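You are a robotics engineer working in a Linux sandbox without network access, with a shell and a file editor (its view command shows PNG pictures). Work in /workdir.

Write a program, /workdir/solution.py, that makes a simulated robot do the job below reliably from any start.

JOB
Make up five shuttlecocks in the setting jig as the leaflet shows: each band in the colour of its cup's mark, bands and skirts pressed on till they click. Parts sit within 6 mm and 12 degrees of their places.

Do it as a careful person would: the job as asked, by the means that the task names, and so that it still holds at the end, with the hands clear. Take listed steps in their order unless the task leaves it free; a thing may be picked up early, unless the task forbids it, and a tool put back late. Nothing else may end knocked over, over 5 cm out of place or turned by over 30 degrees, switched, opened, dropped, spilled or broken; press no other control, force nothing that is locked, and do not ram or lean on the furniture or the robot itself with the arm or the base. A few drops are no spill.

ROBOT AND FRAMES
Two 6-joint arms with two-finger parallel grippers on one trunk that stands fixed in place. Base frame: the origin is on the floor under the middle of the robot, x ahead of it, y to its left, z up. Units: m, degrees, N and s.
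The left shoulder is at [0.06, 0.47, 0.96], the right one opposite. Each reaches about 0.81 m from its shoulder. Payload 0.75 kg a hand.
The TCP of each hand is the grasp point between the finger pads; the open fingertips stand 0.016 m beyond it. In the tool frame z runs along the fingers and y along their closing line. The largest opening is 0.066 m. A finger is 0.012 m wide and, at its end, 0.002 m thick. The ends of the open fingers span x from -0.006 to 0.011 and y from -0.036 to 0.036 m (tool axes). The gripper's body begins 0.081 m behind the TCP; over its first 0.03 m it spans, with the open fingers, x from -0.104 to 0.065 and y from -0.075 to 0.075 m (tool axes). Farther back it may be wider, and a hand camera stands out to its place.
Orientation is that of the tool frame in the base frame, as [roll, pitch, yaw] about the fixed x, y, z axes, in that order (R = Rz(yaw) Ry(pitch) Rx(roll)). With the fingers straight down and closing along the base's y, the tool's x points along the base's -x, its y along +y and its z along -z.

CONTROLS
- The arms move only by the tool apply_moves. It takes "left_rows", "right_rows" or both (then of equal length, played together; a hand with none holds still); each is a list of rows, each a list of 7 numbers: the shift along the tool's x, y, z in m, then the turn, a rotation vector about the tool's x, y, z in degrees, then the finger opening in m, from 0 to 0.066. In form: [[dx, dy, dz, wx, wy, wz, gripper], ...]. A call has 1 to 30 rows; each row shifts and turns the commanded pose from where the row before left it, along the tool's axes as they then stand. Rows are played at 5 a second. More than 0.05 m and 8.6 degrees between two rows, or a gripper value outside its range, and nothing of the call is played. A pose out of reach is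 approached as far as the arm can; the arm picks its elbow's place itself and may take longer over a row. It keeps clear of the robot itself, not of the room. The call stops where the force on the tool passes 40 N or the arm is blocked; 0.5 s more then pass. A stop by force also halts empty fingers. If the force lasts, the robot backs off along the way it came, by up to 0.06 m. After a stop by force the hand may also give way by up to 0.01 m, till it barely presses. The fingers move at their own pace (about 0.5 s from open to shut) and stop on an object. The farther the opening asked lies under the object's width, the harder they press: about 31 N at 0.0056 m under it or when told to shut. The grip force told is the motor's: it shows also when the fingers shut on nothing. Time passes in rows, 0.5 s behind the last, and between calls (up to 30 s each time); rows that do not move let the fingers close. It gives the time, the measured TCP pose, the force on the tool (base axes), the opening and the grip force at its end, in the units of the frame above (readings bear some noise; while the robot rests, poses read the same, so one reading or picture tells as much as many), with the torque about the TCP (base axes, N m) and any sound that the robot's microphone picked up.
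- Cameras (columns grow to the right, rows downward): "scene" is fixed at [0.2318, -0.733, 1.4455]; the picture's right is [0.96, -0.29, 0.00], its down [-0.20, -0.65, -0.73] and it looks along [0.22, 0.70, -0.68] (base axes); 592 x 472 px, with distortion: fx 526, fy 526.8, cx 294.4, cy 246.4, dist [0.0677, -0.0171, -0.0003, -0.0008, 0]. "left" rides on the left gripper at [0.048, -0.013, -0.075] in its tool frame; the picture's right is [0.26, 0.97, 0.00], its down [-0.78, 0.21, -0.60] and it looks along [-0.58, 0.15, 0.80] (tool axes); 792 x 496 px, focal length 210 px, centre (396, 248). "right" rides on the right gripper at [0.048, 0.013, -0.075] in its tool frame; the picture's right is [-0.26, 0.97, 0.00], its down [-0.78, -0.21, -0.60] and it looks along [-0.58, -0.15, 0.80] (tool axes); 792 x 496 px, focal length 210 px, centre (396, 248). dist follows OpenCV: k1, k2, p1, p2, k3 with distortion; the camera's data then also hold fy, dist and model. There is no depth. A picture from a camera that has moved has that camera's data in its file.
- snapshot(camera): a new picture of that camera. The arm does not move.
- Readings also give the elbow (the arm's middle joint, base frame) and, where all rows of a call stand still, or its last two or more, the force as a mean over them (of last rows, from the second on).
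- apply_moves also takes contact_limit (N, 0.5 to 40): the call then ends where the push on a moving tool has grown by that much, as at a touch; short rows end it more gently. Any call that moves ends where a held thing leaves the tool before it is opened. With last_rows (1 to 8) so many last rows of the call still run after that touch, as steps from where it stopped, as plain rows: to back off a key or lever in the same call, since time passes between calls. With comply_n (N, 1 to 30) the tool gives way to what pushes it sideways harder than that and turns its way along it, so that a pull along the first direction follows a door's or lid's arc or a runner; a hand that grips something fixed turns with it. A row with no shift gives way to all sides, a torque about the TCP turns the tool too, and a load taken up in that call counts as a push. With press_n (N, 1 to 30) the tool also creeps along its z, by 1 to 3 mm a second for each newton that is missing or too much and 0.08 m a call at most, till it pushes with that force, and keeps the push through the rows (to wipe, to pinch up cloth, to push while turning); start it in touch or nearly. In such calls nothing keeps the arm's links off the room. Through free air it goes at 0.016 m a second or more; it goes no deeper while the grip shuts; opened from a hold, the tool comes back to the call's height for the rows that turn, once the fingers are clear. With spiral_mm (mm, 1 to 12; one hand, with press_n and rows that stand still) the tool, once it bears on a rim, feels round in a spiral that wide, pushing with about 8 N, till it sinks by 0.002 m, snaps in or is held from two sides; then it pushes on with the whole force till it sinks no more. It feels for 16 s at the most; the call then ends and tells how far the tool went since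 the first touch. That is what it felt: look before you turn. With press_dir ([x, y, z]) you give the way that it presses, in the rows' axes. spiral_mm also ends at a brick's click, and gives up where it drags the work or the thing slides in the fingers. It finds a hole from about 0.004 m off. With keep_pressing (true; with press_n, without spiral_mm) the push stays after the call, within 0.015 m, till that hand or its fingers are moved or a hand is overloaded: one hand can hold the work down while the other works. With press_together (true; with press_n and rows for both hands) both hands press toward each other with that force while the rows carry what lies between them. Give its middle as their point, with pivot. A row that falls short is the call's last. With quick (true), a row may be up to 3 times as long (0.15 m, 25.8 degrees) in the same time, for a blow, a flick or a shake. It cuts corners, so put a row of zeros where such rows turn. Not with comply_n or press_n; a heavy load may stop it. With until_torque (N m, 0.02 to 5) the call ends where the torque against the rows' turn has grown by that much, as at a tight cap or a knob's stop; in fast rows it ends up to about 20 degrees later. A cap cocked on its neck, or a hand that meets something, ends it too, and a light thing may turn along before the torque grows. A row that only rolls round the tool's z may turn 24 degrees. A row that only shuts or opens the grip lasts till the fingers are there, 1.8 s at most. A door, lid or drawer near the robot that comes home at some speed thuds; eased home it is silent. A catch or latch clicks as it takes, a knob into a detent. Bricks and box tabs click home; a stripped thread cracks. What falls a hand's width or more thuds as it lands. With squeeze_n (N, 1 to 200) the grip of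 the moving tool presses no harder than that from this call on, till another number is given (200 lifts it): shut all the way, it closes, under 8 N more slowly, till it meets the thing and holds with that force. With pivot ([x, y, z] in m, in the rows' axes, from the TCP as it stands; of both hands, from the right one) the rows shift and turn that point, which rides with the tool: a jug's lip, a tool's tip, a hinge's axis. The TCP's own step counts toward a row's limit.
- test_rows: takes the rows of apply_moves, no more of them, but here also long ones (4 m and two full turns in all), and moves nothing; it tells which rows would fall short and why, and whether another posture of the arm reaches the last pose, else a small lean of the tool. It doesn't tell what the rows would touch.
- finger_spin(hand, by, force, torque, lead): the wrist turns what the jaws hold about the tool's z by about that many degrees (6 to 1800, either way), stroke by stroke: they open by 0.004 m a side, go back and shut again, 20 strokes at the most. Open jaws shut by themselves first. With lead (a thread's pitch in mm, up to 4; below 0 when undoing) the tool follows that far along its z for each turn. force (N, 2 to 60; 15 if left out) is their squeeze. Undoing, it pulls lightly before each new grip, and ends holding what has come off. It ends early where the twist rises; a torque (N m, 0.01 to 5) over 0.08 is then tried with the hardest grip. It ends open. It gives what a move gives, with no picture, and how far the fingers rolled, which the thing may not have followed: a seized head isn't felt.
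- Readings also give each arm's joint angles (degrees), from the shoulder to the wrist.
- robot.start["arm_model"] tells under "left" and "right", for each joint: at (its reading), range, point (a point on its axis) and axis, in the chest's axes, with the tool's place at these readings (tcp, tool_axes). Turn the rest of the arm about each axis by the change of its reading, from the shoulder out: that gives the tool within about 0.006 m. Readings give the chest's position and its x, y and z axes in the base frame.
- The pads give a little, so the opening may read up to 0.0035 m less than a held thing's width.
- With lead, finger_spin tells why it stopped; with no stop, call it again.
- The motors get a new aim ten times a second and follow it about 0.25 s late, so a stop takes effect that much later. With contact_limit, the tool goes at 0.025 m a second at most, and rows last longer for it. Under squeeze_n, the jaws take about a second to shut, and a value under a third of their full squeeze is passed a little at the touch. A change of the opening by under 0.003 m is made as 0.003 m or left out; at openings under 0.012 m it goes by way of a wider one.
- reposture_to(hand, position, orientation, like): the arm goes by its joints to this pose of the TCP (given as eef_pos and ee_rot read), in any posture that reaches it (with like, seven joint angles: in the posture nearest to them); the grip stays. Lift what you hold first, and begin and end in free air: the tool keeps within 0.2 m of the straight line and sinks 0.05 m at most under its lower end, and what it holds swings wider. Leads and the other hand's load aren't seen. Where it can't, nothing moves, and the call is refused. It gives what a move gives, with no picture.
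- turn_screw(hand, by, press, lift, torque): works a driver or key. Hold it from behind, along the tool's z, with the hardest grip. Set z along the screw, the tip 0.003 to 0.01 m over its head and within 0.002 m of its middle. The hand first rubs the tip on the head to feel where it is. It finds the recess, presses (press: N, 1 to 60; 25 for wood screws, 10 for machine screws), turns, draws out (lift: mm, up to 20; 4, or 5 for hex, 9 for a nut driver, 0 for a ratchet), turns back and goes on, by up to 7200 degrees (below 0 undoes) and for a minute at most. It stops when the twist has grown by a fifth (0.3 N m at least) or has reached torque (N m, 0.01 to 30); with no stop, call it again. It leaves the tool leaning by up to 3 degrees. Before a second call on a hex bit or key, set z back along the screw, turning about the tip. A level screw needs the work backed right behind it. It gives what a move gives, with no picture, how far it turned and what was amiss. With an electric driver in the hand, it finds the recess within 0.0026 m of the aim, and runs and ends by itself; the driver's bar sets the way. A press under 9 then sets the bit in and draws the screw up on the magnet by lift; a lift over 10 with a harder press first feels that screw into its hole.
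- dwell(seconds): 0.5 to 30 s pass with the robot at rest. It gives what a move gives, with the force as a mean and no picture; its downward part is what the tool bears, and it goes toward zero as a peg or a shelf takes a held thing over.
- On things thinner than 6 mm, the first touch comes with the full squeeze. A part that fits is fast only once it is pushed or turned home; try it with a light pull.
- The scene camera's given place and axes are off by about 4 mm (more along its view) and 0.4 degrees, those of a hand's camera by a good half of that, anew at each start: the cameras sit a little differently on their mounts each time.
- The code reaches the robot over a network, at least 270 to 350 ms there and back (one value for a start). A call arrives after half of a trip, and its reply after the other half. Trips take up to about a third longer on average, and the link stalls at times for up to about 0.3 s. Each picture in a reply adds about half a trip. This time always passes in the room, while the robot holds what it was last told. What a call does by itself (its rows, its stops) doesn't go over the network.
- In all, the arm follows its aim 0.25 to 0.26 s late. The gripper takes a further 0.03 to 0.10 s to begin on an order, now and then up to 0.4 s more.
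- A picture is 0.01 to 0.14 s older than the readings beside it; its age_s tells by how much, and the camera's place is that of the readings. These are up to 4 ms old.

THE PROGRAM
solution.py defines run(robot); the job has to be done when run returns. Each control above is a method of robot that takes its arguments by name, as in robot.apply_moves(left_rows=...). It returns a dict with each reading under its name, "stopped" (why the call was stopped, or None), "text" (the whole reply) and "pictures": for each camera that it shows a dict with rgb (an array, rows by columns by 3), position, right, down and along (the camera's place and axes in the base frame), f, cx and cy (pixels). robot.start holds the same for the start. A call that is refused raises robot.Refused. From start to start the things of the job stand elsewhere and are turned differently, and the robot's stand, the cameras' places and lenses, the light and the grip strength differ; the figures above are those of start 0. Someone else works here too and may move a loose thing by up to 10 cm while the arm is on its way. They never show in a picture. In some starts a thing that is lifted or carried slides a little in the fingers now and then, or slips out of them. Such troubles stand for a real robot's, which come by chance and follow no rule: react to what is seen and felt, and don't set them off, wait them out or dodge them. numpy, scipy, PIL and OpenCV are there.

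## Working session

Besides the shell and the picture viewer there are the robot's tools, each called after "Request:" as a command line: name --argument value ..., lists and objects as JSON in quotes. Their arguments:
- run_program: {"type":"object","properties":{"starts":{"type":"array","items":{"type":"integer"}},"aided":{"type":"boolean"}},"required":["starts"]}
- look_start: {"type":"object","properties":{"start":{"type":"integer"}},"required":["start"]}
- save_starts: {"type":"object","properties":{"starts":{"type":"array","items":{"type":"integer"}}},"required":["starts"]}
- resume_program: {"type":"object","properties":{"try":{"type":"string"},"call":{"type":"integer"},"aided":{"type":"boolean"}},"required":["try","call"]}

Start 0 reads:
clock: 0.0
left_eef_pos: [0.3176, 0.1546, 1.0285]
left_ee_rot: [179.2, -0.6, 179.8]
left_wrist_force: [0.5, -0.6, 0.0]
left_moment: [-0.02, -0.01, 0.0]
left_width: 0.0659
left_grasp_force: 0.1
left_joint angles: [50.8, 10.1, 0.0, 83.1, 0.0, 87.8, 50.6]
left_elbow: [0.1299, 0.3839, 1.2448]
right_eef_pos: [0.2721, -0.0968, 1.056]
right_ee_rot: [-179.2, -0.4, -179.8]
right_wrist_force: [0.2, 0.8, -0.1]
right_moment: [-0.04, 0.0, 0.03]
right_width: 0.0659
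right_grasp_force: 0.0
right_joint angles: [60.4, 14.6, 0.0, 71.5, 0.0, 94.9, 60.2]
right_elbow: [0.1261, -0.354, 1.2353]
chest position: [0.0001, -0.0001, 0.9599]
chest axes: [[1.0, 0.0, 0.0], [0.0, 1.0, 0.0], [0.0, 0.0, 1.0]]
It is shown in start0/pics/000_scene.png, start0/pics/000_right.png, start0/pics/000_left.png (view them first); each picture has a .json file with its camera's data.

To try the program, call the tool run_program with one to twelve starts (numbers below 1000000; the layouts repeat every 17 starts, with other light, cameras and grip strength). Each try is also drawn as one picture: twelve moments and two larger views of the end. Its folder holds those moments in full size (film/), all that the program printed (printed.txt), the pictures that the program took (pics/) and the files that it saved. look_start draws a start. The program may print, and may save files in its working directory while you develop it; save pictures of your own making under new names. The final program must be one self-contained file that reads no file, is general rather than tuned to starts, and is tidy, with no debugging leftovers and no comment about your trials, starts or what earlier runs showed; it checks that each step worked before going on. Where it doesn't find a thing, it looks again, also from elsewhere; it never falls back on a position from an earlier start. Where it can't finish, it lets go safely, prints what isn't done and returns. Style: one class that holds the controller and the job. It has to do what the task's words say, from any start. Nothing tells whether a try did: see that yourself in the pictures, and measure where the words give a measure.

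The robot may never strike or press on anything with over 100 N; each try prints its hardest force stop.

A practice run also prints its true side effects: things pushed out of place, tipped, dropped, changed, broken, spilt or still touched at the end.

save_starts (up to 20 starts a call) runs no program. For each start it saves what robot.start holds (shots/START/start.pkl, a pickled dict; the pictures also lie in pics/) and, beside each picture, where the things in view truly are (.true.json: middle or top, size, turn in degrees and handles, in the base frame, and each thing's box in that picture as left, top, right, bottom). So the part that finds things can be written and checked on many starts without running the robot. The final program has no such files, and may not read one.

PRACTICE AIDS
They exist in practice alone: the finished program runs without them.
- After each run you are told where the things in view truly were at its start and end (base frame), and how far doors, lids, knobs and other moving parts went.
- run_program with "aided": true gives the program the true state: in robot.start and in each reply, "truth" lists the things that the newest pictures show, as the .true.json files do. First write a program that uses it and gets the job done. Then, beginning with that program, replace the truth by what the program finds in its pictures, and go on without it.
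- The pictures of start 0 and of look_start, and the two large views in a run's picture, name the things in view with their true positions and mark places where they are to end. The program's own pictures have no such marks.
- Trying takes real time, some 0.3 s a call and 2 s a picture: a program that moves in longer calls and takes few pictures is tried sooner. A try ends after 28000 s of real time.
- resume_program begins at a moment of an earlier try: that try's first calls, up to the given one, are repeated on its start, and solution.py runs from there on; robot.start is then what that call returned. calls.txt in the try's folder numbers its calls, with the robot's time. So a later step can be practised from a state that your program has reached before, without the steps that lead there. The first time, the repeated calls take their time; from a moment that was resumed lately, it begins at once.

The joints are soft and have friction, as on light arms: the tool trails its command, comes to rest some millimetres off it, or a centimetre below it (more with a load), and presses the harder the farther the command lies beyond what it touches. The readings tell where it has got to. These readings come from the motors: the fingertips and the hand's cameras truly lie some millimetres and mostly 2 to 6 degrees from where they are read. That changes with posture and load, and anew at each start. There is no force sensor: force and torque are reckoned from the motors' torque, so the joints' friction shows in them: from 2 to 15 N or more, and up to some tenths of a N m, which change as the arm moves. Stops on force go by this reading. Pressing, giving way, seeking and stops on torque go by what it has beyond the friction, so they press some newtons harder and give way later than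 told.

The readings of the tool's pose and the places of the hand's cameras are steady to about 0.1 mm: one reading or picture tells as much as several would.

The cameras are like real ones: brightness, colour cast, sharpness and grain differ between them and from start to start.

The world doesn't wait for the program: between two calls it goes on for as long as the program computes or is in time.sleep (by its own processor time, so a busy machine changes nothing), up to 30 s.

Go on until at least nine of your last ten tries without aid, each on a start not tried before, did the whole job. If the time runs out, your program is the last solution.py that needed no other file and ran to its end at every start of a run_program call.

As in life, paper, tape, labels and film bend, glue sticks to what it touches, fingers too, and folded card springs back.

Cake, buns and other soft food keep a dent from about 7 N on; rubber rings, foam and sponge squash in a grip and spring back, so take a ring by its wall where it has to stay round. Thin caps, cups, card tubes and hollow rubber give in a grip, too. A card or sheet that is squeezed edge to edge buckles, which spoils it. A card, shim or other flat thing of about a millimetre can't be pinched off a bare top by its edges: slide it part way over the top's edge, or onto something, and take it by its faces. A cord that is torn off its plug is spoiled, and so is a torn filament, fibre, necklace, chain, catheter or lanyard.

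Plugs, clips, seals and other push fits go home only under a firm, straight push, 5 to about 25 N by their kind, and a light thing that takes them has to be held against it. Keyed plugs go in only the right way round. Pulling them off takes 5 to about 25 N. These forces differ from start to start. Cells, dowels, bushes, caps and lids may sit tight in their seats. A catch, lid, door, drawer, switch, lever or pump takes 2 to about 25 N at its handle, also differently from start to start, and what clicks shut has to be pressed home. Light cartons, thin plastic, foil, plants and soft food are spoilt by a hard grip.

```bash
cd /workdir; ls -laR . | head -50; for f in start0/pics/*.json; do echo $f; cat $f; echo; done; nproc; free -g; python3 -c "import cv2, scipy, numpy; print(cv2.__version__, scipy.__version__, numpy.__version__)"
```

```text
.:
total 16
drwxr-xr-x  4 agent agent 4096 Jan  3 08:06 .
drwxr-xr-x 22 root  root  4096 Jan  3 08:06 ..
drwxr-xr-x  2 agent agent 4096 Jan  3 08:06 pics
drwxr-xr-x  3 agent agent 4096 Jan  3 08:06 start0

./pics:
total 8
drwxr-xr-x 2 agent agent 4096 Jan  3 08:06 .
drwxr-xr-x 4 agent agent 4096 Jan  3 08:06 ..

./start0:
total 12
drwxr-xr-x 3 agent agent 4096 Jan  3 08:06 .
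drwxr-xr-x 4 agent agent 4096 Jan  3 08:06 ..
drwxr-xr-x 2 agent agent 4096 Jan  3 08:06 pics

./start0/pics:
total 1460
drwxr-xr-x 2 agent agent   4096 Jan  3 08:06 .
drwxr-xr-x 3 agent agent   4096 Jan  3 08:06 ..
-rw-r--r-- 1 agent agent    197 Jan  1  1970 000_left.json
-rw-r--r-- 1 agent agent 563646 Jan  1  1970 000_left.png
-rw-r--r-- 1 agent agent    200 Jan  1  1970 000_right.json
-rw-r--r-- 1 agent agent 489522 Jan  1  1970 000_right.png
-rw-r--r-- 1 agent agent    277 Jan  1  1970 000_scene.json
-rw-r--r-- 1 agent agent 415881 Jan  1  1970 000_scene.png
start0/pics/000_left.json
{"position": [0.2709, 0.1413, 1.1035], "right": [-0.2528, 0.9674, 0.0162], "down": [0.782, 0.1945, 0.5921], "along": [0.5697, 0.1623, -0.8057], "f": 209.6, "cx": 396.0, "cy": 248.0, "age_s": 0.021}
start0/pics/000_right.json
{"position": [0.2251, -0.0839, 1.1305], "right": [0.2532, 0.9673, -0.016], "down": [0.7809, -0.1945, 0.5937], "along": [0.5711, -0.1628, -0.8045], "f": 209.6, "cx": 396.0, "cy": 248.0, "age_s": 0.054}
start0/pics/000_scene.json
{"position": [0.2318, -0.733, 1.4455], "right": [0.9558, -0.2939, 0.0], "down": [-0.1994, -0.6487, -0.7344], "along": [0.2158, 0.702, -0.6787], "f": 526.0, "cx": 294.4, "cy": 246.4, "fy": 526.8, "dist": [0.0677, -0.0171, -0.0003, -0.0008, 0], "model": "radial", "age_s": 0.078}
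2
               total        used        free      shared  buff/cache   available
Mem:               3           0           3           0           0           3
Swap:              0           0           0
4.12.0 1.16.1 2.3.5
```

View /workdir/start0/pics/000_scene.png

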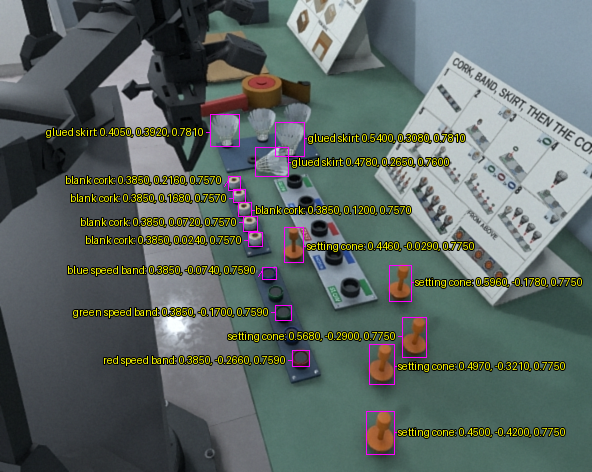

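View /workdir/start0/pics/000_right.png

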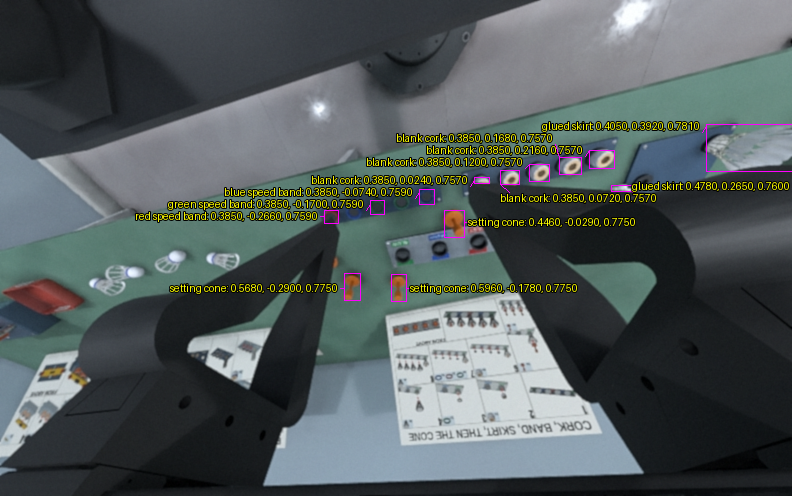

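View /workdir/start0/pics/000_left.png

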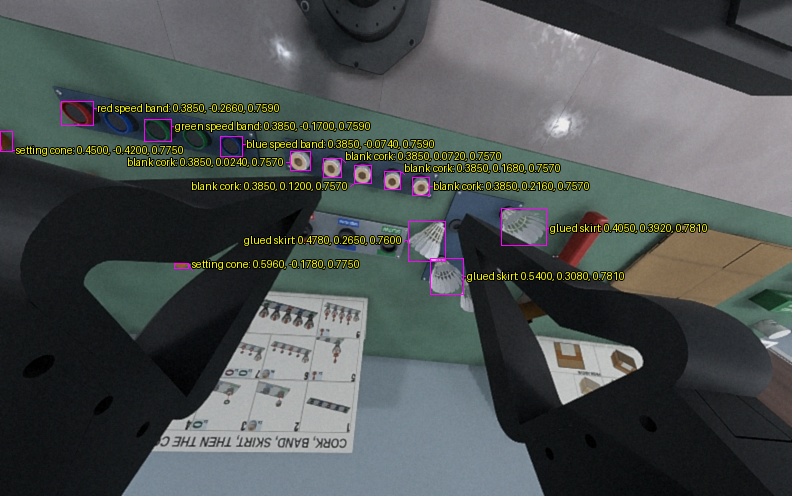

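Request:
save_starts --starts '[0,1,2,3,4,5,6,7,8,9,10,11,12,13,14,15,16]'

```text
shots/0: start.pkl, pics/000_scene.true.json, pics/000_right.true.json, pics/000_left.true.json
shots/1: start.pkl, pics/000_scene.true.json, pics/000_right.true.json, pics/000_left.true.json
shots/2: start.pkl, pics/000_scene.true.json, pics/000_right.true.json, pics/000_left.true.json
shots/3: start.pkl, pics/000_scene.true.json, pics/000_right.true.json, pics/000_left.true.json
shots/4: start.pkl, pics/000_scene.true.json, pics/000_right.true.json, pics/000_left.true.json
shots/5: start.pkl, pics/000_scene.true.json, pics/000_right.true.json, pics/000_left.true.json
shots/6: start.pkl, pics/000_scene.true.json, pics/000_right.true.json, pics/000_left.true.json
shots/7: start.pkl, pics/000_scene.true.json, pics/000_right.true.json, pics/000_left.true.json
shots/8: start.pkl, pics/000_scene.true.json, pics/000_right.true.json, pics/000_left.true.json
shots/9: start.pkl, pics/000_scene.true.json, pics/000_right.true.json, pics/000_left.true.json
shots/10: start.pkl, pics/000_scene.true.json, pics/000_right.true.json, pics/000_left.true.json
shots/11: start.pkl, pics/000_scene.true.json, pics/000_right.true.json, pics/000_left.true.json
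shots/12: start.pkl, pics/000_scene.true.json, pics/000_right.true.json, pics/000_left.true.json
shots/13: start.pkl, pics/000_scene.true.json, pics/000_right.true.json, pics/000_left.true.json
shots/14: start.pkl, pics/000_scene.true.json, pics/000_right.true.json, pics/000_left.true.json
shots/15: start.pkl, pics/000_scene.true.json, pics/000_right.true.json, pics/000_left.true.json
shots/16: start.pkl, pics/000_scene.true.json, pics/000_right.true.json, pics/000_left.true.json
```

```bash
cd /workdir; ls shots/0 shots/0/pics; cat shots/0/pics/000_scene.true.json; echo; python3 -c "
import pickle
d=pickle.load(open('shots/0/start.pkl','rb'))
for k,v in d.items():
    if k=='pictures':
        for c,p in v.items(): print(c,{a:(b if a!='rgb' else b.shape) for a,b in p.items()})
    else: print(k,repr(v))
"
```

```text
shots/0:
pics
start.pkl

shots/0/pics:
000_left.json
000_left.png
000_left.true.json
000_right.json
000_right.png
000_right.true.json
000_scene.json
000_scene.png
000_scene.true.json
{"time_s": 0.0, "things": [{"name": "blank cork", "centre": [0.385, 0.216, 0.757], "size": [0.026, 0.026, 0.023], "yaw": -90.0, "tilt": 0, "foot_top_z": [0.746, 0.769], "box": [228, 176, 240, 190]}, {"name": "setting cone", "centre": [0.596, -0.178, 0.775], "size": [0.037, 0.037, 0.07], "yaw": 155.0, "tilt": 0, "foot_top_z": [0.74, 0.81], "box": [389, 265, 411, 301]}, {"name": "blank cork", "centre": [0.385, 0.168, 0.757], "size": [0.026, 0.026, 0.023], "yaw": -90.0, "tilt": 0, "foot_top_z": [0.746, 0.769], "box": [233, 189, 245, 202]}, {"name": "setting cone", "centre": [0.568, -0.29, 0.775], "size": [0.037, 0.037, 0.07], "yaw": -10.0, "tilt": 0, "foot_top_z": [0.74, 0.81], "box": [402, 317, 426, 357]}, {"name": "blank cork", "centre": [0.385, 0.12, 0.757], "size": [0.026, 0.026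, 0.023], "yaw": -90.0, "tilt": 0, "foot_top_z": [0.746, 0.769], "box": [238, 202, 251, 216]}, {"name": "setting cone", "centre": [0.45, -0.42, 0.775], "size": [0.037, 0.037, 0.07], "yaw": -102.0, "tilt": 0, "foot_top_z": [0.74, 0.81], "box": [366, 411, 394, 454]}, {"name": "blank cork", "centre": [0.385, 0.072, 0.757], "size": [0.026, 0.026, 0.023], "yaw": -90.0, "tilt": 0, "foot_top_z": [0.746, 0.769], "box": [243, 216, 257, 231]}, {"name": "setting cone", "centre": [0.446, -0.029, 0.775], "size": [0.037, 0.037, 0.07], "yaw": -48.0, "tilt": 0, "foot_top_z": [0.74, 0.81], "box": [284, 227, 303, 262]}, {"name": "blank cork", "centre": [0.385, 0.024, 0.757], "size": [0.026, 0.026, 0.023], "yaw": -90.0, "tilt": 0, "foot_top_z": [0.746, 0.769], "box": [248, 232, 262, 246]}, {"name": "setting cone", "centre": [0.497, -0.321, 0.775], "size": [0.037, 0.037, 0.07], "yaw": -50.0, "tilt": 0, "foot_top_z": [0.74, 0.81], "box": [369, 344, 394, 384]}, {"name": "green speed band", "centre": [0.385, -0.17, 0.759], "size": [0.027, 0.027, 0.006], "yaw": 90.0, "tilt": 0, "foot_top_z": [0.756, 0.762], "box": [275, 305, 291, 320]}, {"name": "glued skirt", "centre": [0.478, 0.265, 0.76], "size": [0.063, 0.063, 0.067], "yaw": 47.0, "tilt": 72, "foot_top_z": [0.708, 0.813], "box": [255, 147, 288, 176]}, {"name": "blue speed band", "centre": [0.385, -0.074, 0.759], "size": [0.027, 0.027, 0.006], "yaw": 90.0, "tilt": 0, "foot_top_z": [0.756, 0.762], "box": [262, 267, 276, 279]}, {"name": "glued skirt", "centre": [0.54, 0.308, 0.781], "size": [0.063, 0.063, 0.067], "yaw": 90.0, "tilt": 0, "foot_top_z": [0.747, 0.815], "box": [275, 122, 304, 156]}, {"name": "red speed band", "centre": [0.385, -0.266, 0.759], "size": [0.027, 0.027, 0.006], "yaw": 90.0, "tilt": 0, "foot_top_z": [0.756, 0.762], "box":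 [292, 350, 309, 366]}, {"name": "glued skirt", "centre": [0.405, 0.392, 0.781], "size": [0.063, 0.063, 0.067], "yaw": 90.0, "tilt": 0, "foot_top_z": [0.747, 0.815], "box": [210, 114, 239, 146]}]}
stopped None
text 'clock: 0.0\nleft_eef_pos: [0.3176, 0.1546, 1.0285]\nleft_ee_rot: [179.2, -0.6, 179.8]\nleft_wrist_force: [0.5, -0.6, 0.0]\nleft_moment: [-0.02, -0.01, 0.0]\nleft_width: 0.0659\nleft_grasp_force: 0.1\nleft_joint angles: [50.8, 10.1, 0.0, 83.1, 0.0, 87.8, 50.6]\nleft_elbow: [0.1299, 0.3839, 1.2448]\nright_eef_pos: [0.2721, -0.0968, 1.056]\nright_ee_rot: [-179.2, -0.4, -179.8]\nright_wrist_force: [0.2, 0.8, -0.1]\nright_moment: [-0.04, 0.0, 0.03]\nright_width: 0.0659\nright_grasp_force: 0.0\nright_joint angles: [60.4, 14.6, 0.0, 71.5, 0.0, 94.9, 60.2]\nright_elbow: [0.1261, -0.354, 1.2353]\nchest position: [0.0001, -0.0001, 0.9599]\nchest axes: [[1.0, 0.0, 0.0], [0.0, 1.0, 0.0], [0.0, 0.0, 1.0]]'
clock 0.0
left_eef_pos [0.3176, 0.1546, 1.0285]
left_ee_rot [179.2, -0.6, 179.8]
left_wrist_force [0.5, -0.6, 0.0]
left_moment [-0.02, -0.01, 0.0]
left_width 0.0659
left_grasp_force 0.1
left_joint angles [50.8, 10.1, 0.0, 83.1, 0.0, 87.8, 50.6]
left_elbow [0.1299, 0.3839, 1.2448]
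right_eef_pos [0.2721, -0.0968, 1.056]
right_ee_rot [-179.2, -0.4, -179.8]
right_wrist_force [0.2, 0.8, -0.1]
right_moment [-0.04, 0.0, 0.03]
right_width 0.0659
right_grasp_force 0.0
right_joint angles [60.4, 14.6, 0.0, 71.5, 0.0, 94.9, 60.2]
right_elbow [0.1261, -0.354, 1.2353]
chest position [0.0001, -0.0001, 0.9599]
chest axes [[1.0, 0.0, 0.0], [0.0, 1.0, 0.0], [0.0, 0.0, 1.0]]
scene {'position': array([ 0.2318, -0.733 ,  1.4455]), 'right': array([ 0.9558, -0.2939,  0.    ]), 'down': array([-0.1994, -0.6487, -0.7344]), 'along': array([ 0.2158,  0.702 , -0.6787]), 'f': 526.0, 'cx': 294.4, 'cy': 246.4, 'fy': 526.8, 'dist': array([ 0.0677, -0.0171, -0.0003, -0.0008,  0.    ]), 'model': 'radial', 'age_s': 0.078, 'rgb': (472, 592, 3)}
right {'position': array([ 0.2251, -0.0839,  1.1305]), 'right': array([ 0.2532,  0.9673, -0.016 ]), 'down': array([ 0.7809, -0.1945,  0.5937]), 'along': array([ 0.5711, -0.1628, -0.8045]), 'f': 209.6, 'cx': 396.0, 'cy': 248.0, 'age_s': 0.054, 'rgb': (496, 792, 3)}
left {'position': array([0.2709, 0.1413, 1.1035]), 'right': array([-0.2528,  0.9674,  0.0162]), 'down': array([0.782 , 0.1945, 0.5921]), 'along': array([ 0.5697,  0.1623, -0.8057]), 'f': 209.6, 'cx': 396.0, 'cy': 248.0, 'age_s': 0.021, 'rgb': (496, 792, 3)}
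arm_model {'left': {'at': [50.78, 10.13, 0.0, 83.05, -0.04, 87.84, 50.57], 'range': [[-175.0, 175.0], [-104.0, 70.0], [0.0, 0.0], [2.0, 178.0], [-175.0, 175.0], [-105.0, 126.0], [-175.0, 175.0]], 'point': [[0.06, 0.47, -0.048], [0.06, 0.47, 0.0], [0.06, 0.47, 0.0], [0.1304, 0.3837, 0.2848], [0.2567, 0.229, 0.2737], [0.3198, 0.1516, 0.2682], [0.3187, 0.1531, 0.1634]], 'axis': [[0.0, 0.0, -1.0], [0.7747, 0.6323, 0.0], [0.0, 0.0, 0.0], [0.7747, 0.6323, 0.0], [-0.6313, 0.7735, 0.0556], [0.7748, 0.6323, 0.0008], [0.0107, -0.0143, 0.9998]], 'slides': [False, False, False, False, False, False, False], 'tcp': [0.3178, 0.1545, 0.0685], 'tool_axes': [[-0.9999, 0.0029, 0.0099], [0.003, 0.9999, 0.0142], [-0.0099, 0.0143, -0.9999]]}, 'right': {'at': [60.4, 14.6, 0.0, 71.5, 0.01, 94.86, 60.16], 'range': [[-175.0, 175.0], [-104.0, 70.0], [0.0, 0.0], [2.0, 178.0], [-175.0, 175.0], [-105.0, 126.0], [-175.0, 175.0]], 'point': [[0.06, -0.47, -0.0481], [0.06, -0.47, 0.0], [0.06, -0.47, 0.0], [0.1258, -0.3542, 0.2753], [0.2244, -0.1807, 0.2889], [0.2736, -0.0939, 0.2957], [0.2728, -0.0954, 0.191]], 'axis': [[0.0, 0.0, 1.0], [-0.8695, 0.4939, 0.0], [0.0, 0.0, 0.0], [-0.8695, 0.4939, 0.0], [0.4928, 0.8675, 0.068], [-0.8695, 0.4939, 0.0002], [-0.0085, -0.0145, -0.9999]], 'slides': [False, False, False, False, False, False, False], 'tcp': [0.272, -0.0968, 0.096], 'tool_axes': [[-1.0, -0.0033, 0.0078], [-0.0034, 0.9999, -0.0144], [-0.0077, -0.0145, -0.9999]]}}
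```

```bash
cd /workdir; cat > tools_truth.py <<'E'
import json,sys,pickle
for s in range(17):
    seen={}
    for c in ['scene','left','right']:
        for t in json.load(open(f'shots/{s}/pics/000_{c}.true.json'))['things']:
            seen[(t['name'],tuple(t['centre']))]=t
    d=pickle.load(open(f'shots/{s}/start.pkl','rb'))
    print('START',s,d['left_eef_pos'],d['right_eef_pos'],d['chest position'],d['chest axes'][0],d['pictures']['scene']['position'],d['pictures']['scene']['f'],d['pictures']['left']['f'],d['pictures']['scene']['rgb'].shape)
    for k in sorted(seen):
        t=seen[k]; print('   ',t['name'],t['centre'],t['size'],t['yaw'],t['tilt'],t['foot_top_z'],{a:b for a,b in t.items() if a not in('name','centre','size','yaw','tilt','foot_top_z','box')})
E
python3 tools_truth.py | head -130
python3 -c "
from PIL import Image
W=Image.new('RGB',(592*3,472*3))
for s in range(9):
    W.paste(Image.open(f'/workdir/shots/{s}/pics/000_scene.png'),((s%3)*592,(s//3)*472))
W.save('/workdir/pics/m0.png')
W=Image.new('RGB',(592*3,472*3))
for s in range(9,17):
    W.paste(Image.open(f'/workdir/shots/{s}/pics/000_scene.png'),(((s-9)%3)*592,((s-9)//3)*472))
W.save('/workdir/pics/m1.png')
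"
```

```text
START 0 [0.3176, 0.1546, 1.0285] [0.2721, -0.0968, 1.056] [0.0001, -0.0001, 0.9599] [1.0, 0.0, 0.0] [ 0.2318 -0.733   1.4455] 526.0 209.6 (472, 592, 3)
    blank cork [0.385, 0.024, 0.757] [0.026, 0.026, 0.023] -90.0 0 [0.746, 0.769] {}
    blank cork [0.385, 0.072, 0.757] [0.026, 0.026, 0.023] -90.0 0 [0.746, 0.769] {}
    blank cork [0.385, 0.12, 0.757] [0.026, 0.026, 0.023] -90.0 0 [0.746, 0.769] {}
    blank cork [0.385, 0.168, 0.757] [0.026, 0.026, 0.023] -90.0 0 [0.746, 0.769] {}
    blank cork [0.385, 0.216, 0.757] [0.026, 0.026, 0.023] -90.0 0 [0.746, 0.769] {}
    blue speed band [0.385, -0.074, 0.759] [0.027, 0.027, 0.006] 90.0 0 [0.756, 0.762] {}
    glued skirt [0.405, 0.392, 0.781] [0.063, 0.063, 0.067] 90.0 0 [0.747, 0.815] {}
    glued skirt [0.478, 0.265, 0.76] [0.063, 0.063, 0.067] 47.0 72 [0.708, 0.813] {}
    glued skirt [0.54, 0.308, 0.781] [0.063, 0.063, 0.067] 90.0 0 [0.747, 0.815] {}
    green speed band [0.385, -0.17, 0.759] [0.027, 0.027, 0.006] 90.0 0 [0.756, 0.762] {}
    red speed band [0.385, -0.266, 0.759] [0.027, 0.027, 0.006] 90.0 0 [0.756, 0.762] {}
    setting cone [0.446, -0.029, 0.775] [0.037, 0.037, 0.07] -48.0 0 [0.74, 0.81] {}
    setting cone [0.45, -0.42, 0.775] [0.037, 0.037, 0.07] -102.0 0 [0.74, 0.81] {}
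    setting cone [0.497, -0.321, 0.775] [0.037, 0.037, 0.07] -50.0 0 [0.74, 0.81] {}
    setting cone [0.568, -0.29, 0.775] [0.037, 0.037, 0.07] -10.0 0 [0.74, 0.81] {}
    setting cone [0.596, -0.178, 0.775] [0.037, 0.037, 0.07] 155.0 0 [0.74, 0.81] {}
START 1 [0.3399, 0.0935, 1.0388] [0.345, -0.2357, 1.0402] [0.0001, 0.0001, 0.9601] [1.0, 0.0004, 0.0] [ 0.1009 -0.7844  1.377 ] 578.0 209.6 (472, 592, 3)
    blank cork [0.335, -0.026, 0.757] [0.026, 0.026, 0.023] -90.0 0 [0.746, 0.769] {}
    blank cork [0.335, 0.022, 0.757] [0.026, 0.026, 0.023] -90.0 0 [0.746, 0.769] {}
    blank cork [0.335, 0.07, 0.757] [0.026, 0.026, 0.023] -90.0 0 [0.746, 0.769] {}
    blank cork [0.335, 0.118, 0.757] [0.026, 0.026, 0.023] -90.0 0 [0.746, 0.769] {}
    blank cork [0.335, 0.166, 0.757] [0.026, 0.026, 0.023] -90.0 0 [0.746, 0.769] {}
    blue speed band [0.335, -0.124, 0.759] [0.027, 0.027, 0.006] 90.0 0 [0.756, 0.762] {}
    glued skirt [0.355, 0.342, 0.781] [0.063, 0.063, 0.067] 90.0 0 [0.747, 0.815] {}
    glued skirt [0.4, 0.258, 0.781] [0.063, 0.063, 0.067] 90.0 0 [0.747, 0.815] {}
    glued skirt [0.49, 0.258, 0.781] [0.063, 0.063, 0.067] 90.0 0 [0.747, 0.815] {}
    green speed band [0.335, -0.22, 0.759] [0.027, 0.027, 0.006] 90.0 0 [0.756, 0.762] {}
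    red speed band [0.335, -0.316, 0.759] [0.027, 0.027, 0.006] 90.0 0 [0.756, 0.762] {}
    setting cone [0.392, -0.291, 0.775] [0.037, 0.037, 0.07] -61.0 0 [0.74, 0.81] {}
    setting cone [0.563, -0.405, 0.775] [0.037, 0.037, 0.07] 138.0 0 [0.74, 0.81] {}
    setting cone [0.585, -0.108, 0.775] [0.037, 0.037, 0.07] 31.0 0 [0.74, 0.81] {}
    setting cone [0.592, -0.209, 0.775] [0.037, 0.037, 0.07] -96.0 0 [0.74, 0.81] {}
    setting cone [0.622, -0.308, 0.775] [0.037, 0.037, 0.07] -14.0 0 [0.74, 0.81] {}
START 2 [0.2804, 0.0667, 1.0472] [0.3495, -0.2273, 0.9784] [0.0001, -0.0001, 0.96] [1.0, 0.0004, 0.0] [-0.0513  0.0057  2.0938] 649.1 209.6 (472, 592, 3)
    blank cork [0.335, -0.026, 0.757] [0.026, 0.026, 0.023] -90.0 0 [0.746, 0.769] {}
    blank cork [0.335, 0.022, 0.757] [0.026, 0.026, 0.023] -90.0 0 [0.746, 0.769] {}
    blank cork [0.335, 0.07, 0.757] [0.026, 0.026, 0.023] -90.0 0 [0.746, 0.769] {}
    blank cork [0.335, 0.118, 0.757] [0.026, 0.026, 0.023] -90.0 0 [0.746, 0.769] {}
    blank cork [0.335, 0.166, 0.757] [0.026, 0.026, 0.023] -90.0 0 [0.746, 0.769] {}
    blue speed band [0.335, -0.124, 0.759] [0.027, 0.027, 0.006] 90.0 0 [0.756, 0.762] {}
    glued skirt [0.355, 0.342, 0.781] [0.063, 0.063, 0.067] 90.0 0 [0.747, 0.815] {}
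    glued skirt [0.4, 0.258, 0.781] [0.063, 0.063, 0.067] 90.0 0 [0.747, 0.815] {}
    glued skirt [0.49, 0.258, 0.781] [0.063, 0.063, 0.067] 90.0 0 [0.747, 0.815] {}
    green speed band [0.335, -0.22, 0.759] [0.027, 0.027, 0.006] 90.0 0 [0.756, 0.762] {}
    red speed band [0.335, -0.316, 0.759] [0.027, 0.027, 0.006] 90.0 0 [0.756, 0.762] {}
    setting cone [0.315, -0.397, 0.775] [0.037, 0.037, 0.07] -109.0 0 [0.74, 0.81] {}
    setting cone [0.383, -0.417, 0.775] [0.037, 0.037, 0.07] 113.0 0 [0.74, 0.81] {}
    setting cone [0.449, -0.419, 0.775] [0.037, 0.037, 0.07] 56.0 0 [0.74, 0.81] {}
    setting cone [0.559, -0.187, 0.775] [0.037, 0.037, 0.07] -83.0 0 [0.74, 0.81] {}
    setting cone [0.64, -0.32, 0.775] [0.037, 0.037, 0.07] 18.0 0 [0.74, 0.81] {}
START 3 [0.3396, 0.2432, 1.0699] [0.3366, -0.1048, 1.0324] [-0.0, -0.0, 0.9598] [1.0, 0.0, 0.0] [0.1943 1.0224 1.6448] 649.1 209.6 (472, 592, 3)
    blank cork [0.435, 0.074, 0.757] [0.026, 0.026, 0.023] -90.0 0 [0.746, 0.769] {}
    blank cork [0.435, 0.122, 0.757] [0.026, 0.026, 0.023] -90.0 0 [0.746, 0.769] {}
    blank cork [0.435, 0.17, 0.757] [0.026, 0.026, 0.023] -90.0 0 [0.746, 0.769] {}
    blank cork [0.435, 0.218, 0.757] [0.026, 0.026, 0.023] -90.0 0 [0.746, 0.769] {}
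    blank cork [0.435, 0.266, 0.757] [0.026, 0.026, 0.023] -90.0 0 [0.746, 0.769] {}
    blue speed band [0.435, -0.024, 0.759] [0.027, 0.027, 0.006] 90.0 0 [0.756, 0.762] {}
    glued skirt [0.455, 0.442, 0.781] [0.063, 0.063, 0.067] 90.0 0 [0.747, 0.815] {}
    glued skirt [0.5, 0.358, 0.781] [0.063, 0.063, 0.067] 90.0 0 [0.747, 0.815] {}
    glued skirt [0.59, 0.358, 0.781] [0.063, 0.063, 0.067] 90.0 0 [0.747, 0.815] {}
    green speed band [0.435, -0.12, 0.759] [0.027, 0.027, 0.006] 90.0 0 [0.756, 0.762] {}
    red speed band [0.435, -0.216, 0.759] [0.027, 0.027, 0.006] 90.0 0 [0.756, 0.762] {}
    setting cone [0.377, -0.277, 0.775] [0.037, 0.037, 0.07] 101.0 0 [0.74, 0.81] {}
    setting cone [0.45, -0.324, 0.775] [0.037, 0.037, 0.07] -146.0 0 [0.74, 0.81] {}
    setting cone [0.663, -0.051, 0.775] [0.037, 0.037, 0.07] 115.0 0 [0.74, 0.81] {}
    setting cone [0.669, 0.176, 0.775] [0.037, 0.037, 0.07] 62.0 0 [0.74, 0.81] {}
    setting cone [0.692, -0.276, 0.775] [0.037, 0.037, 0.07] 158.0 0 [0.74, 0.81] {}
START 4 [0.3293, 0.1265, 1.0117] [0.3689, -0.1936, 1.0063] [-0.0, 0.0002, 0.9599] [1.0, 0.0, 0.0] [-0.193  -0.3677  1.5036] 499.7 209.6 (472, 592, 3)
    blank cork [0.335, -0.026, 0.757] [0.026, 0.026, 0.023] -90.0 0 [0.746, 0.769] {}
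    blank cork [0.335, 0.022, 0.757] [0.026, 0.026, 0.023] -90.0 0 [0.746, 0.769] {}
    blank cork [0.335, 0.07, 0.757] [0.026, 0.026, 0.023] -90.0 0 [0.746, 0.769] {}
    blank cork [0.335, 0.118, 0.757] [0.026, 0.026, 0.023] -90.0 0 [0.746, 0.769] {}
    blank cork [0.335, 0.166, 0.757] [0.026, 0.026, 0.023] -90.0 0 [0.746, 0.769] {}
    blue speed band [0.335, -0.124, 0.759] [0.027, 0.027, 0.006] 90.0 0 [0.756, 0.762] {}
    glued skirt [0.355, 0.342, 0.781] [0.063, 0.063, 0.067] 90.0 0 [0.747, 0.815] {}
    glued skirt [0.4, 0.258, 0.781] [0.063, 0.063, 0.067] 90.0 0 [0.747, 0.815] {}
    glued skirt [0.49, 0.258, 0.781] [0.063, 0.063, 0.067] 90.0 0 [0.747, 0.815] {}
    green speed band [0.335, -0.22, 0.759] [0.027, 0.027, 0.006] 90.0 0 [0.756, 0.762] {}
    red speed band [0.335, -0.316, 0.759] [0.027, 0.027, 0.006] 90.0 0 [0.756, 0.762] {}
    setting cone [0.28, -0.254, 0.775] [0.037, 0.037, 0.07] 31.0 0 [0.74, 0.81] {}
    setting cone [0.391, -0.169, 0.775] [0.037, 0.037, 0.07] -137.0 0 [0.74, 0.81] {}
    setting cone [0.423, -0.408, 0.775] [0.037, 0.037, 0.07] -178.0 0 [0.74, 0.81] {}
    setting cone [0.551, -0.386, 0.775] [0.037, 0.037, 0.07] 121.0 0 [0.74, 0.81] {}
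    setting cone [0.588, -0.279, 0.775] [0.037, 0.037, 0.07] 37.0 0 [0.74, 0.81] {}
START 5 [0.3432, 0.078, 0.986] [0.3594, -0.2117, 1.0403] [0.0, 0.0001, 0.96] [1.0, 0.0004, 0.0] [0.2939 0.6815 1.541 ] 577.6 209.6 (472, 592, 3)
    blank cork [0.335, -0.026, 0.757] [0.026, 0.026, 0.023] -90.0 0 [0.746, 0.769] {}
    blank cork [0.335, 0.022, 0.757] [0.026, 0.026, 0.023] -90.0 0 [0.746, 0.769] {}
    blank cork [0.335, 0.07, 0.757] [0.026, 0.026, 0.023] -90.0 0 [0.746, 0.769] {}
    blank cork [0.335, 0.118, 0.757] [0.026, 0.026, 0.023] -90.0 0 [0.746, 0.769] {}
    blank cork [0.335, 0.166, 0.757] [0.026, 0.026, 0.023] -90.0 0 [0.746, 0.769] {}
    blue speed band [0.335, -0.124, 0.759] [0.027, 0.027, 0.006] 90.0 0 [0.756, 0.762] {}
    glued skirt [0.355, 0.342, 0.781] [0.063, 0.063, 0.067] 90.0 0 [0.747, 0.815] {}
    glued skirt [0.4, 0.258, 0.781] [0.063, 0.063, 0.067] 90.0 0 [0.747, 0.815] {}
    glued skirt [0.49, 0.258, 0.781] [0.063, 0.063, 0.067] 90.0 0 [0.747, 0.815] {}
    green speed band [0.335, -0.22, 0.759] [0.027, 0.027, 0.006] 90.0 0 [0.756, 0.762] {}
    red speed band [0.335, -0.316, 0.759] [0.027, 0.027, 0.006] 90.0 0 [0.756, 0.762] {}
    setting cone [0.458, -0.313, 0.775] [0.037, 0.037, 0.07] 16.0 0 [0.74, 0.81] {}
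    setting cone [0.496, -0.247, 0.775] [0.037, 0.037, 0.07] -17.0 0 [0.74, 0.81] {}
    setting cone [0.589, -0.084, 0.775] [0.037, 0.037, 0.07] -122.0 0 [0.74, 0.81] {}
    setting cone [0.594, -0.219, 0.775] [0.037, 0.037, 0.07] -132.0 0 [0.74, 0.81] {}
    setting cone [0.63, -0.401, 0.775] [0.037, 0.037, 0.07] -116.0 0 [0.74, 0.81] {}
START 6 [0.3432, 0.0792, 1.0091] [0.3511, -0.226, 1.0672] [-0.0001, -0.0001, 0.96] [1.0, 0.0004, 0.0] [0.2022 0.6624 1.3655] 533.7 209.6 (472, 592, 3)
    blank cork [0.335, -0.076, 0.757] [0.026, 0.026, 0.023] -90.0 0 [0.746, 0.769] {}
    blank cork [0.335, -0.028, 0.757] [0.026, 0.026, 0.023] -90.0 0 [0.746, 0.769] {}
    blank cork [0.335, 0.02, 0.757] [0.026, 0.026, 0.023] -90.0 0 [0.746, 0.769] {}
    blank cork [0.335, 0.068, 0.757] [0.026, 0.026, 0.023] -90.0 0 [0.746, 0.769] {}
    blank cork [0.335, 0.116, 0.757] [0.026, 0.026, 0.023] -90.0 0 [0.746, 0.769] {}
    blue speed band [0.335, -0.174, 0.759] [0.027, 0.027, 0.006] 90.0 0 [0.756, 0.762] {}
    glued skirt [0.355, 0.292, 0.781] [0.063, 0.063, 0.067] 90.0 0 [0.747, 0.815] {}
    glued skirt [0.4, 0.208, 0.781] [0.063, 0.063, 0.067] 90.0 0 [0.747, 0.815] {}
    glued skirt [0.49, 0.208, 0.781] [0.063, 0.063, 0.067] 90.0 0 [0.747, 0.815] {}
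    green speed band [0.335, -0.27, 0.759] [0.027, 0.027, 0.006] 90.0 0 [0.756, 0.762] {}
    red speed band [0.335, -0.366, 0.759] [0.027, 0.027, 0.006] 90.0 0 [0.756, 0.762] {}
    setting cone [0.281, -0.227, 0.775] [0.037, 0.037, 0.07] -133.0 0 [0.74, 0.81] {}
    setting cone [0.331, -0.504, 0.775] [0.037, 0.037, 0.07] 104.0 0 [0.74, 0.81] {}
    setting cone [0.42, -0.323, 0.775] [0.037, 0.037, 0.07] -157.0 0 [0.74, 0.81] {}
    setting cone [0.552, -0.266, 0.775] [0.037, 0.037, 0.07] -66.0 0 [0.74, 0.81] {}
    setting cone [0.57, -0.087, 0.775] [0.037, 0.037, 0.07] 148.0 0 [0.74, 0.81] {}
START 7 [0.3848, 0.2816, 1.0032] [0.3356, -0.1053, 1.0346] [-0.0001, -0.0001, 0.96] [1.0, 0.0, 0.0] [ 0.5318 -0.6516  1.3876] 515.3 209.6 (472, 592, 3)
    blank cork [0.435, 0.074, 0.759] [0.026, 0.026, 0.023] -177.0 59 [0.737, 0.78] {}
    blank cork [0.435, 0.122, 0.757] [0.026, 0.026, 0.023] -90.0 0 [0.746, 0.769] {}
    blank cork [0.435, 0.17, 0.757] [0.026, 0.026, 0.023] -90.0 0 [0.746, 0.769] {}
    blank cork [0.435, 0.218, 0.757] [0.026, 0.026, 0.023] -90.0 0 [0.746, 0.769] {}
    blank cork [0.435, 0.266, 0.757] [0.026, 0.026, 0.023] -90.0 0 [0.746, 0.769] {}
    blue speed band [0.435, -0.024, 0.759] [0.027, 0.027, 0.006] 90.0 0 [0.756, 0.762] {}
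    glued skirt [0.455, 0.442, 0.781] [0.063, 0.063, 0.067] 90.0 0 [0.747, 0.815] {}
    glued skirt [0.5, 0.358, 0.781] [0.063, 0.063, 0.067] 90.0 0 [0.747, 0.815] {}
    glued skirt [0.59, 0.358, 0.781] [0.063, 0.063, 0.067] 90.0 0 [0.747, 0.815] {}
    green speed band [0.435, -0.12, 0.759] [0.027, 0.027, 0.006] 90.0 0 [0.756, 0.762] {}Traceback (most recent call last):
  File "/workdir/tools_truth.py", line 10, in <module>
    t=seen[k]; print('   ',t['name'],t['centre'],t['size'],t['yaw'],t['tilt'],t['foot_top_z'],{a:b for a,b in t.items() if a not in('name','centre','size','yaw','tilt','foot_top_z','box')})
               ~~~~~^^^^^^^^^^^^^^^^^^^^^^^^^^^^^^^^^^^^^^^^^^^^^^^^^^^^^^^^^^^^^^^^^^^^^^^^^^^^^^^^^^^^^^^^^^^^^^^^^^^^^^^^^^^^^^^^^^^^^^^^^^^^^^^^^^^^^^^^^^^^^^^^^^^^^^^^^^^^^^^^^^^^^^^^^
BrokenPipeError: [Errno 32] Broken pipe
```

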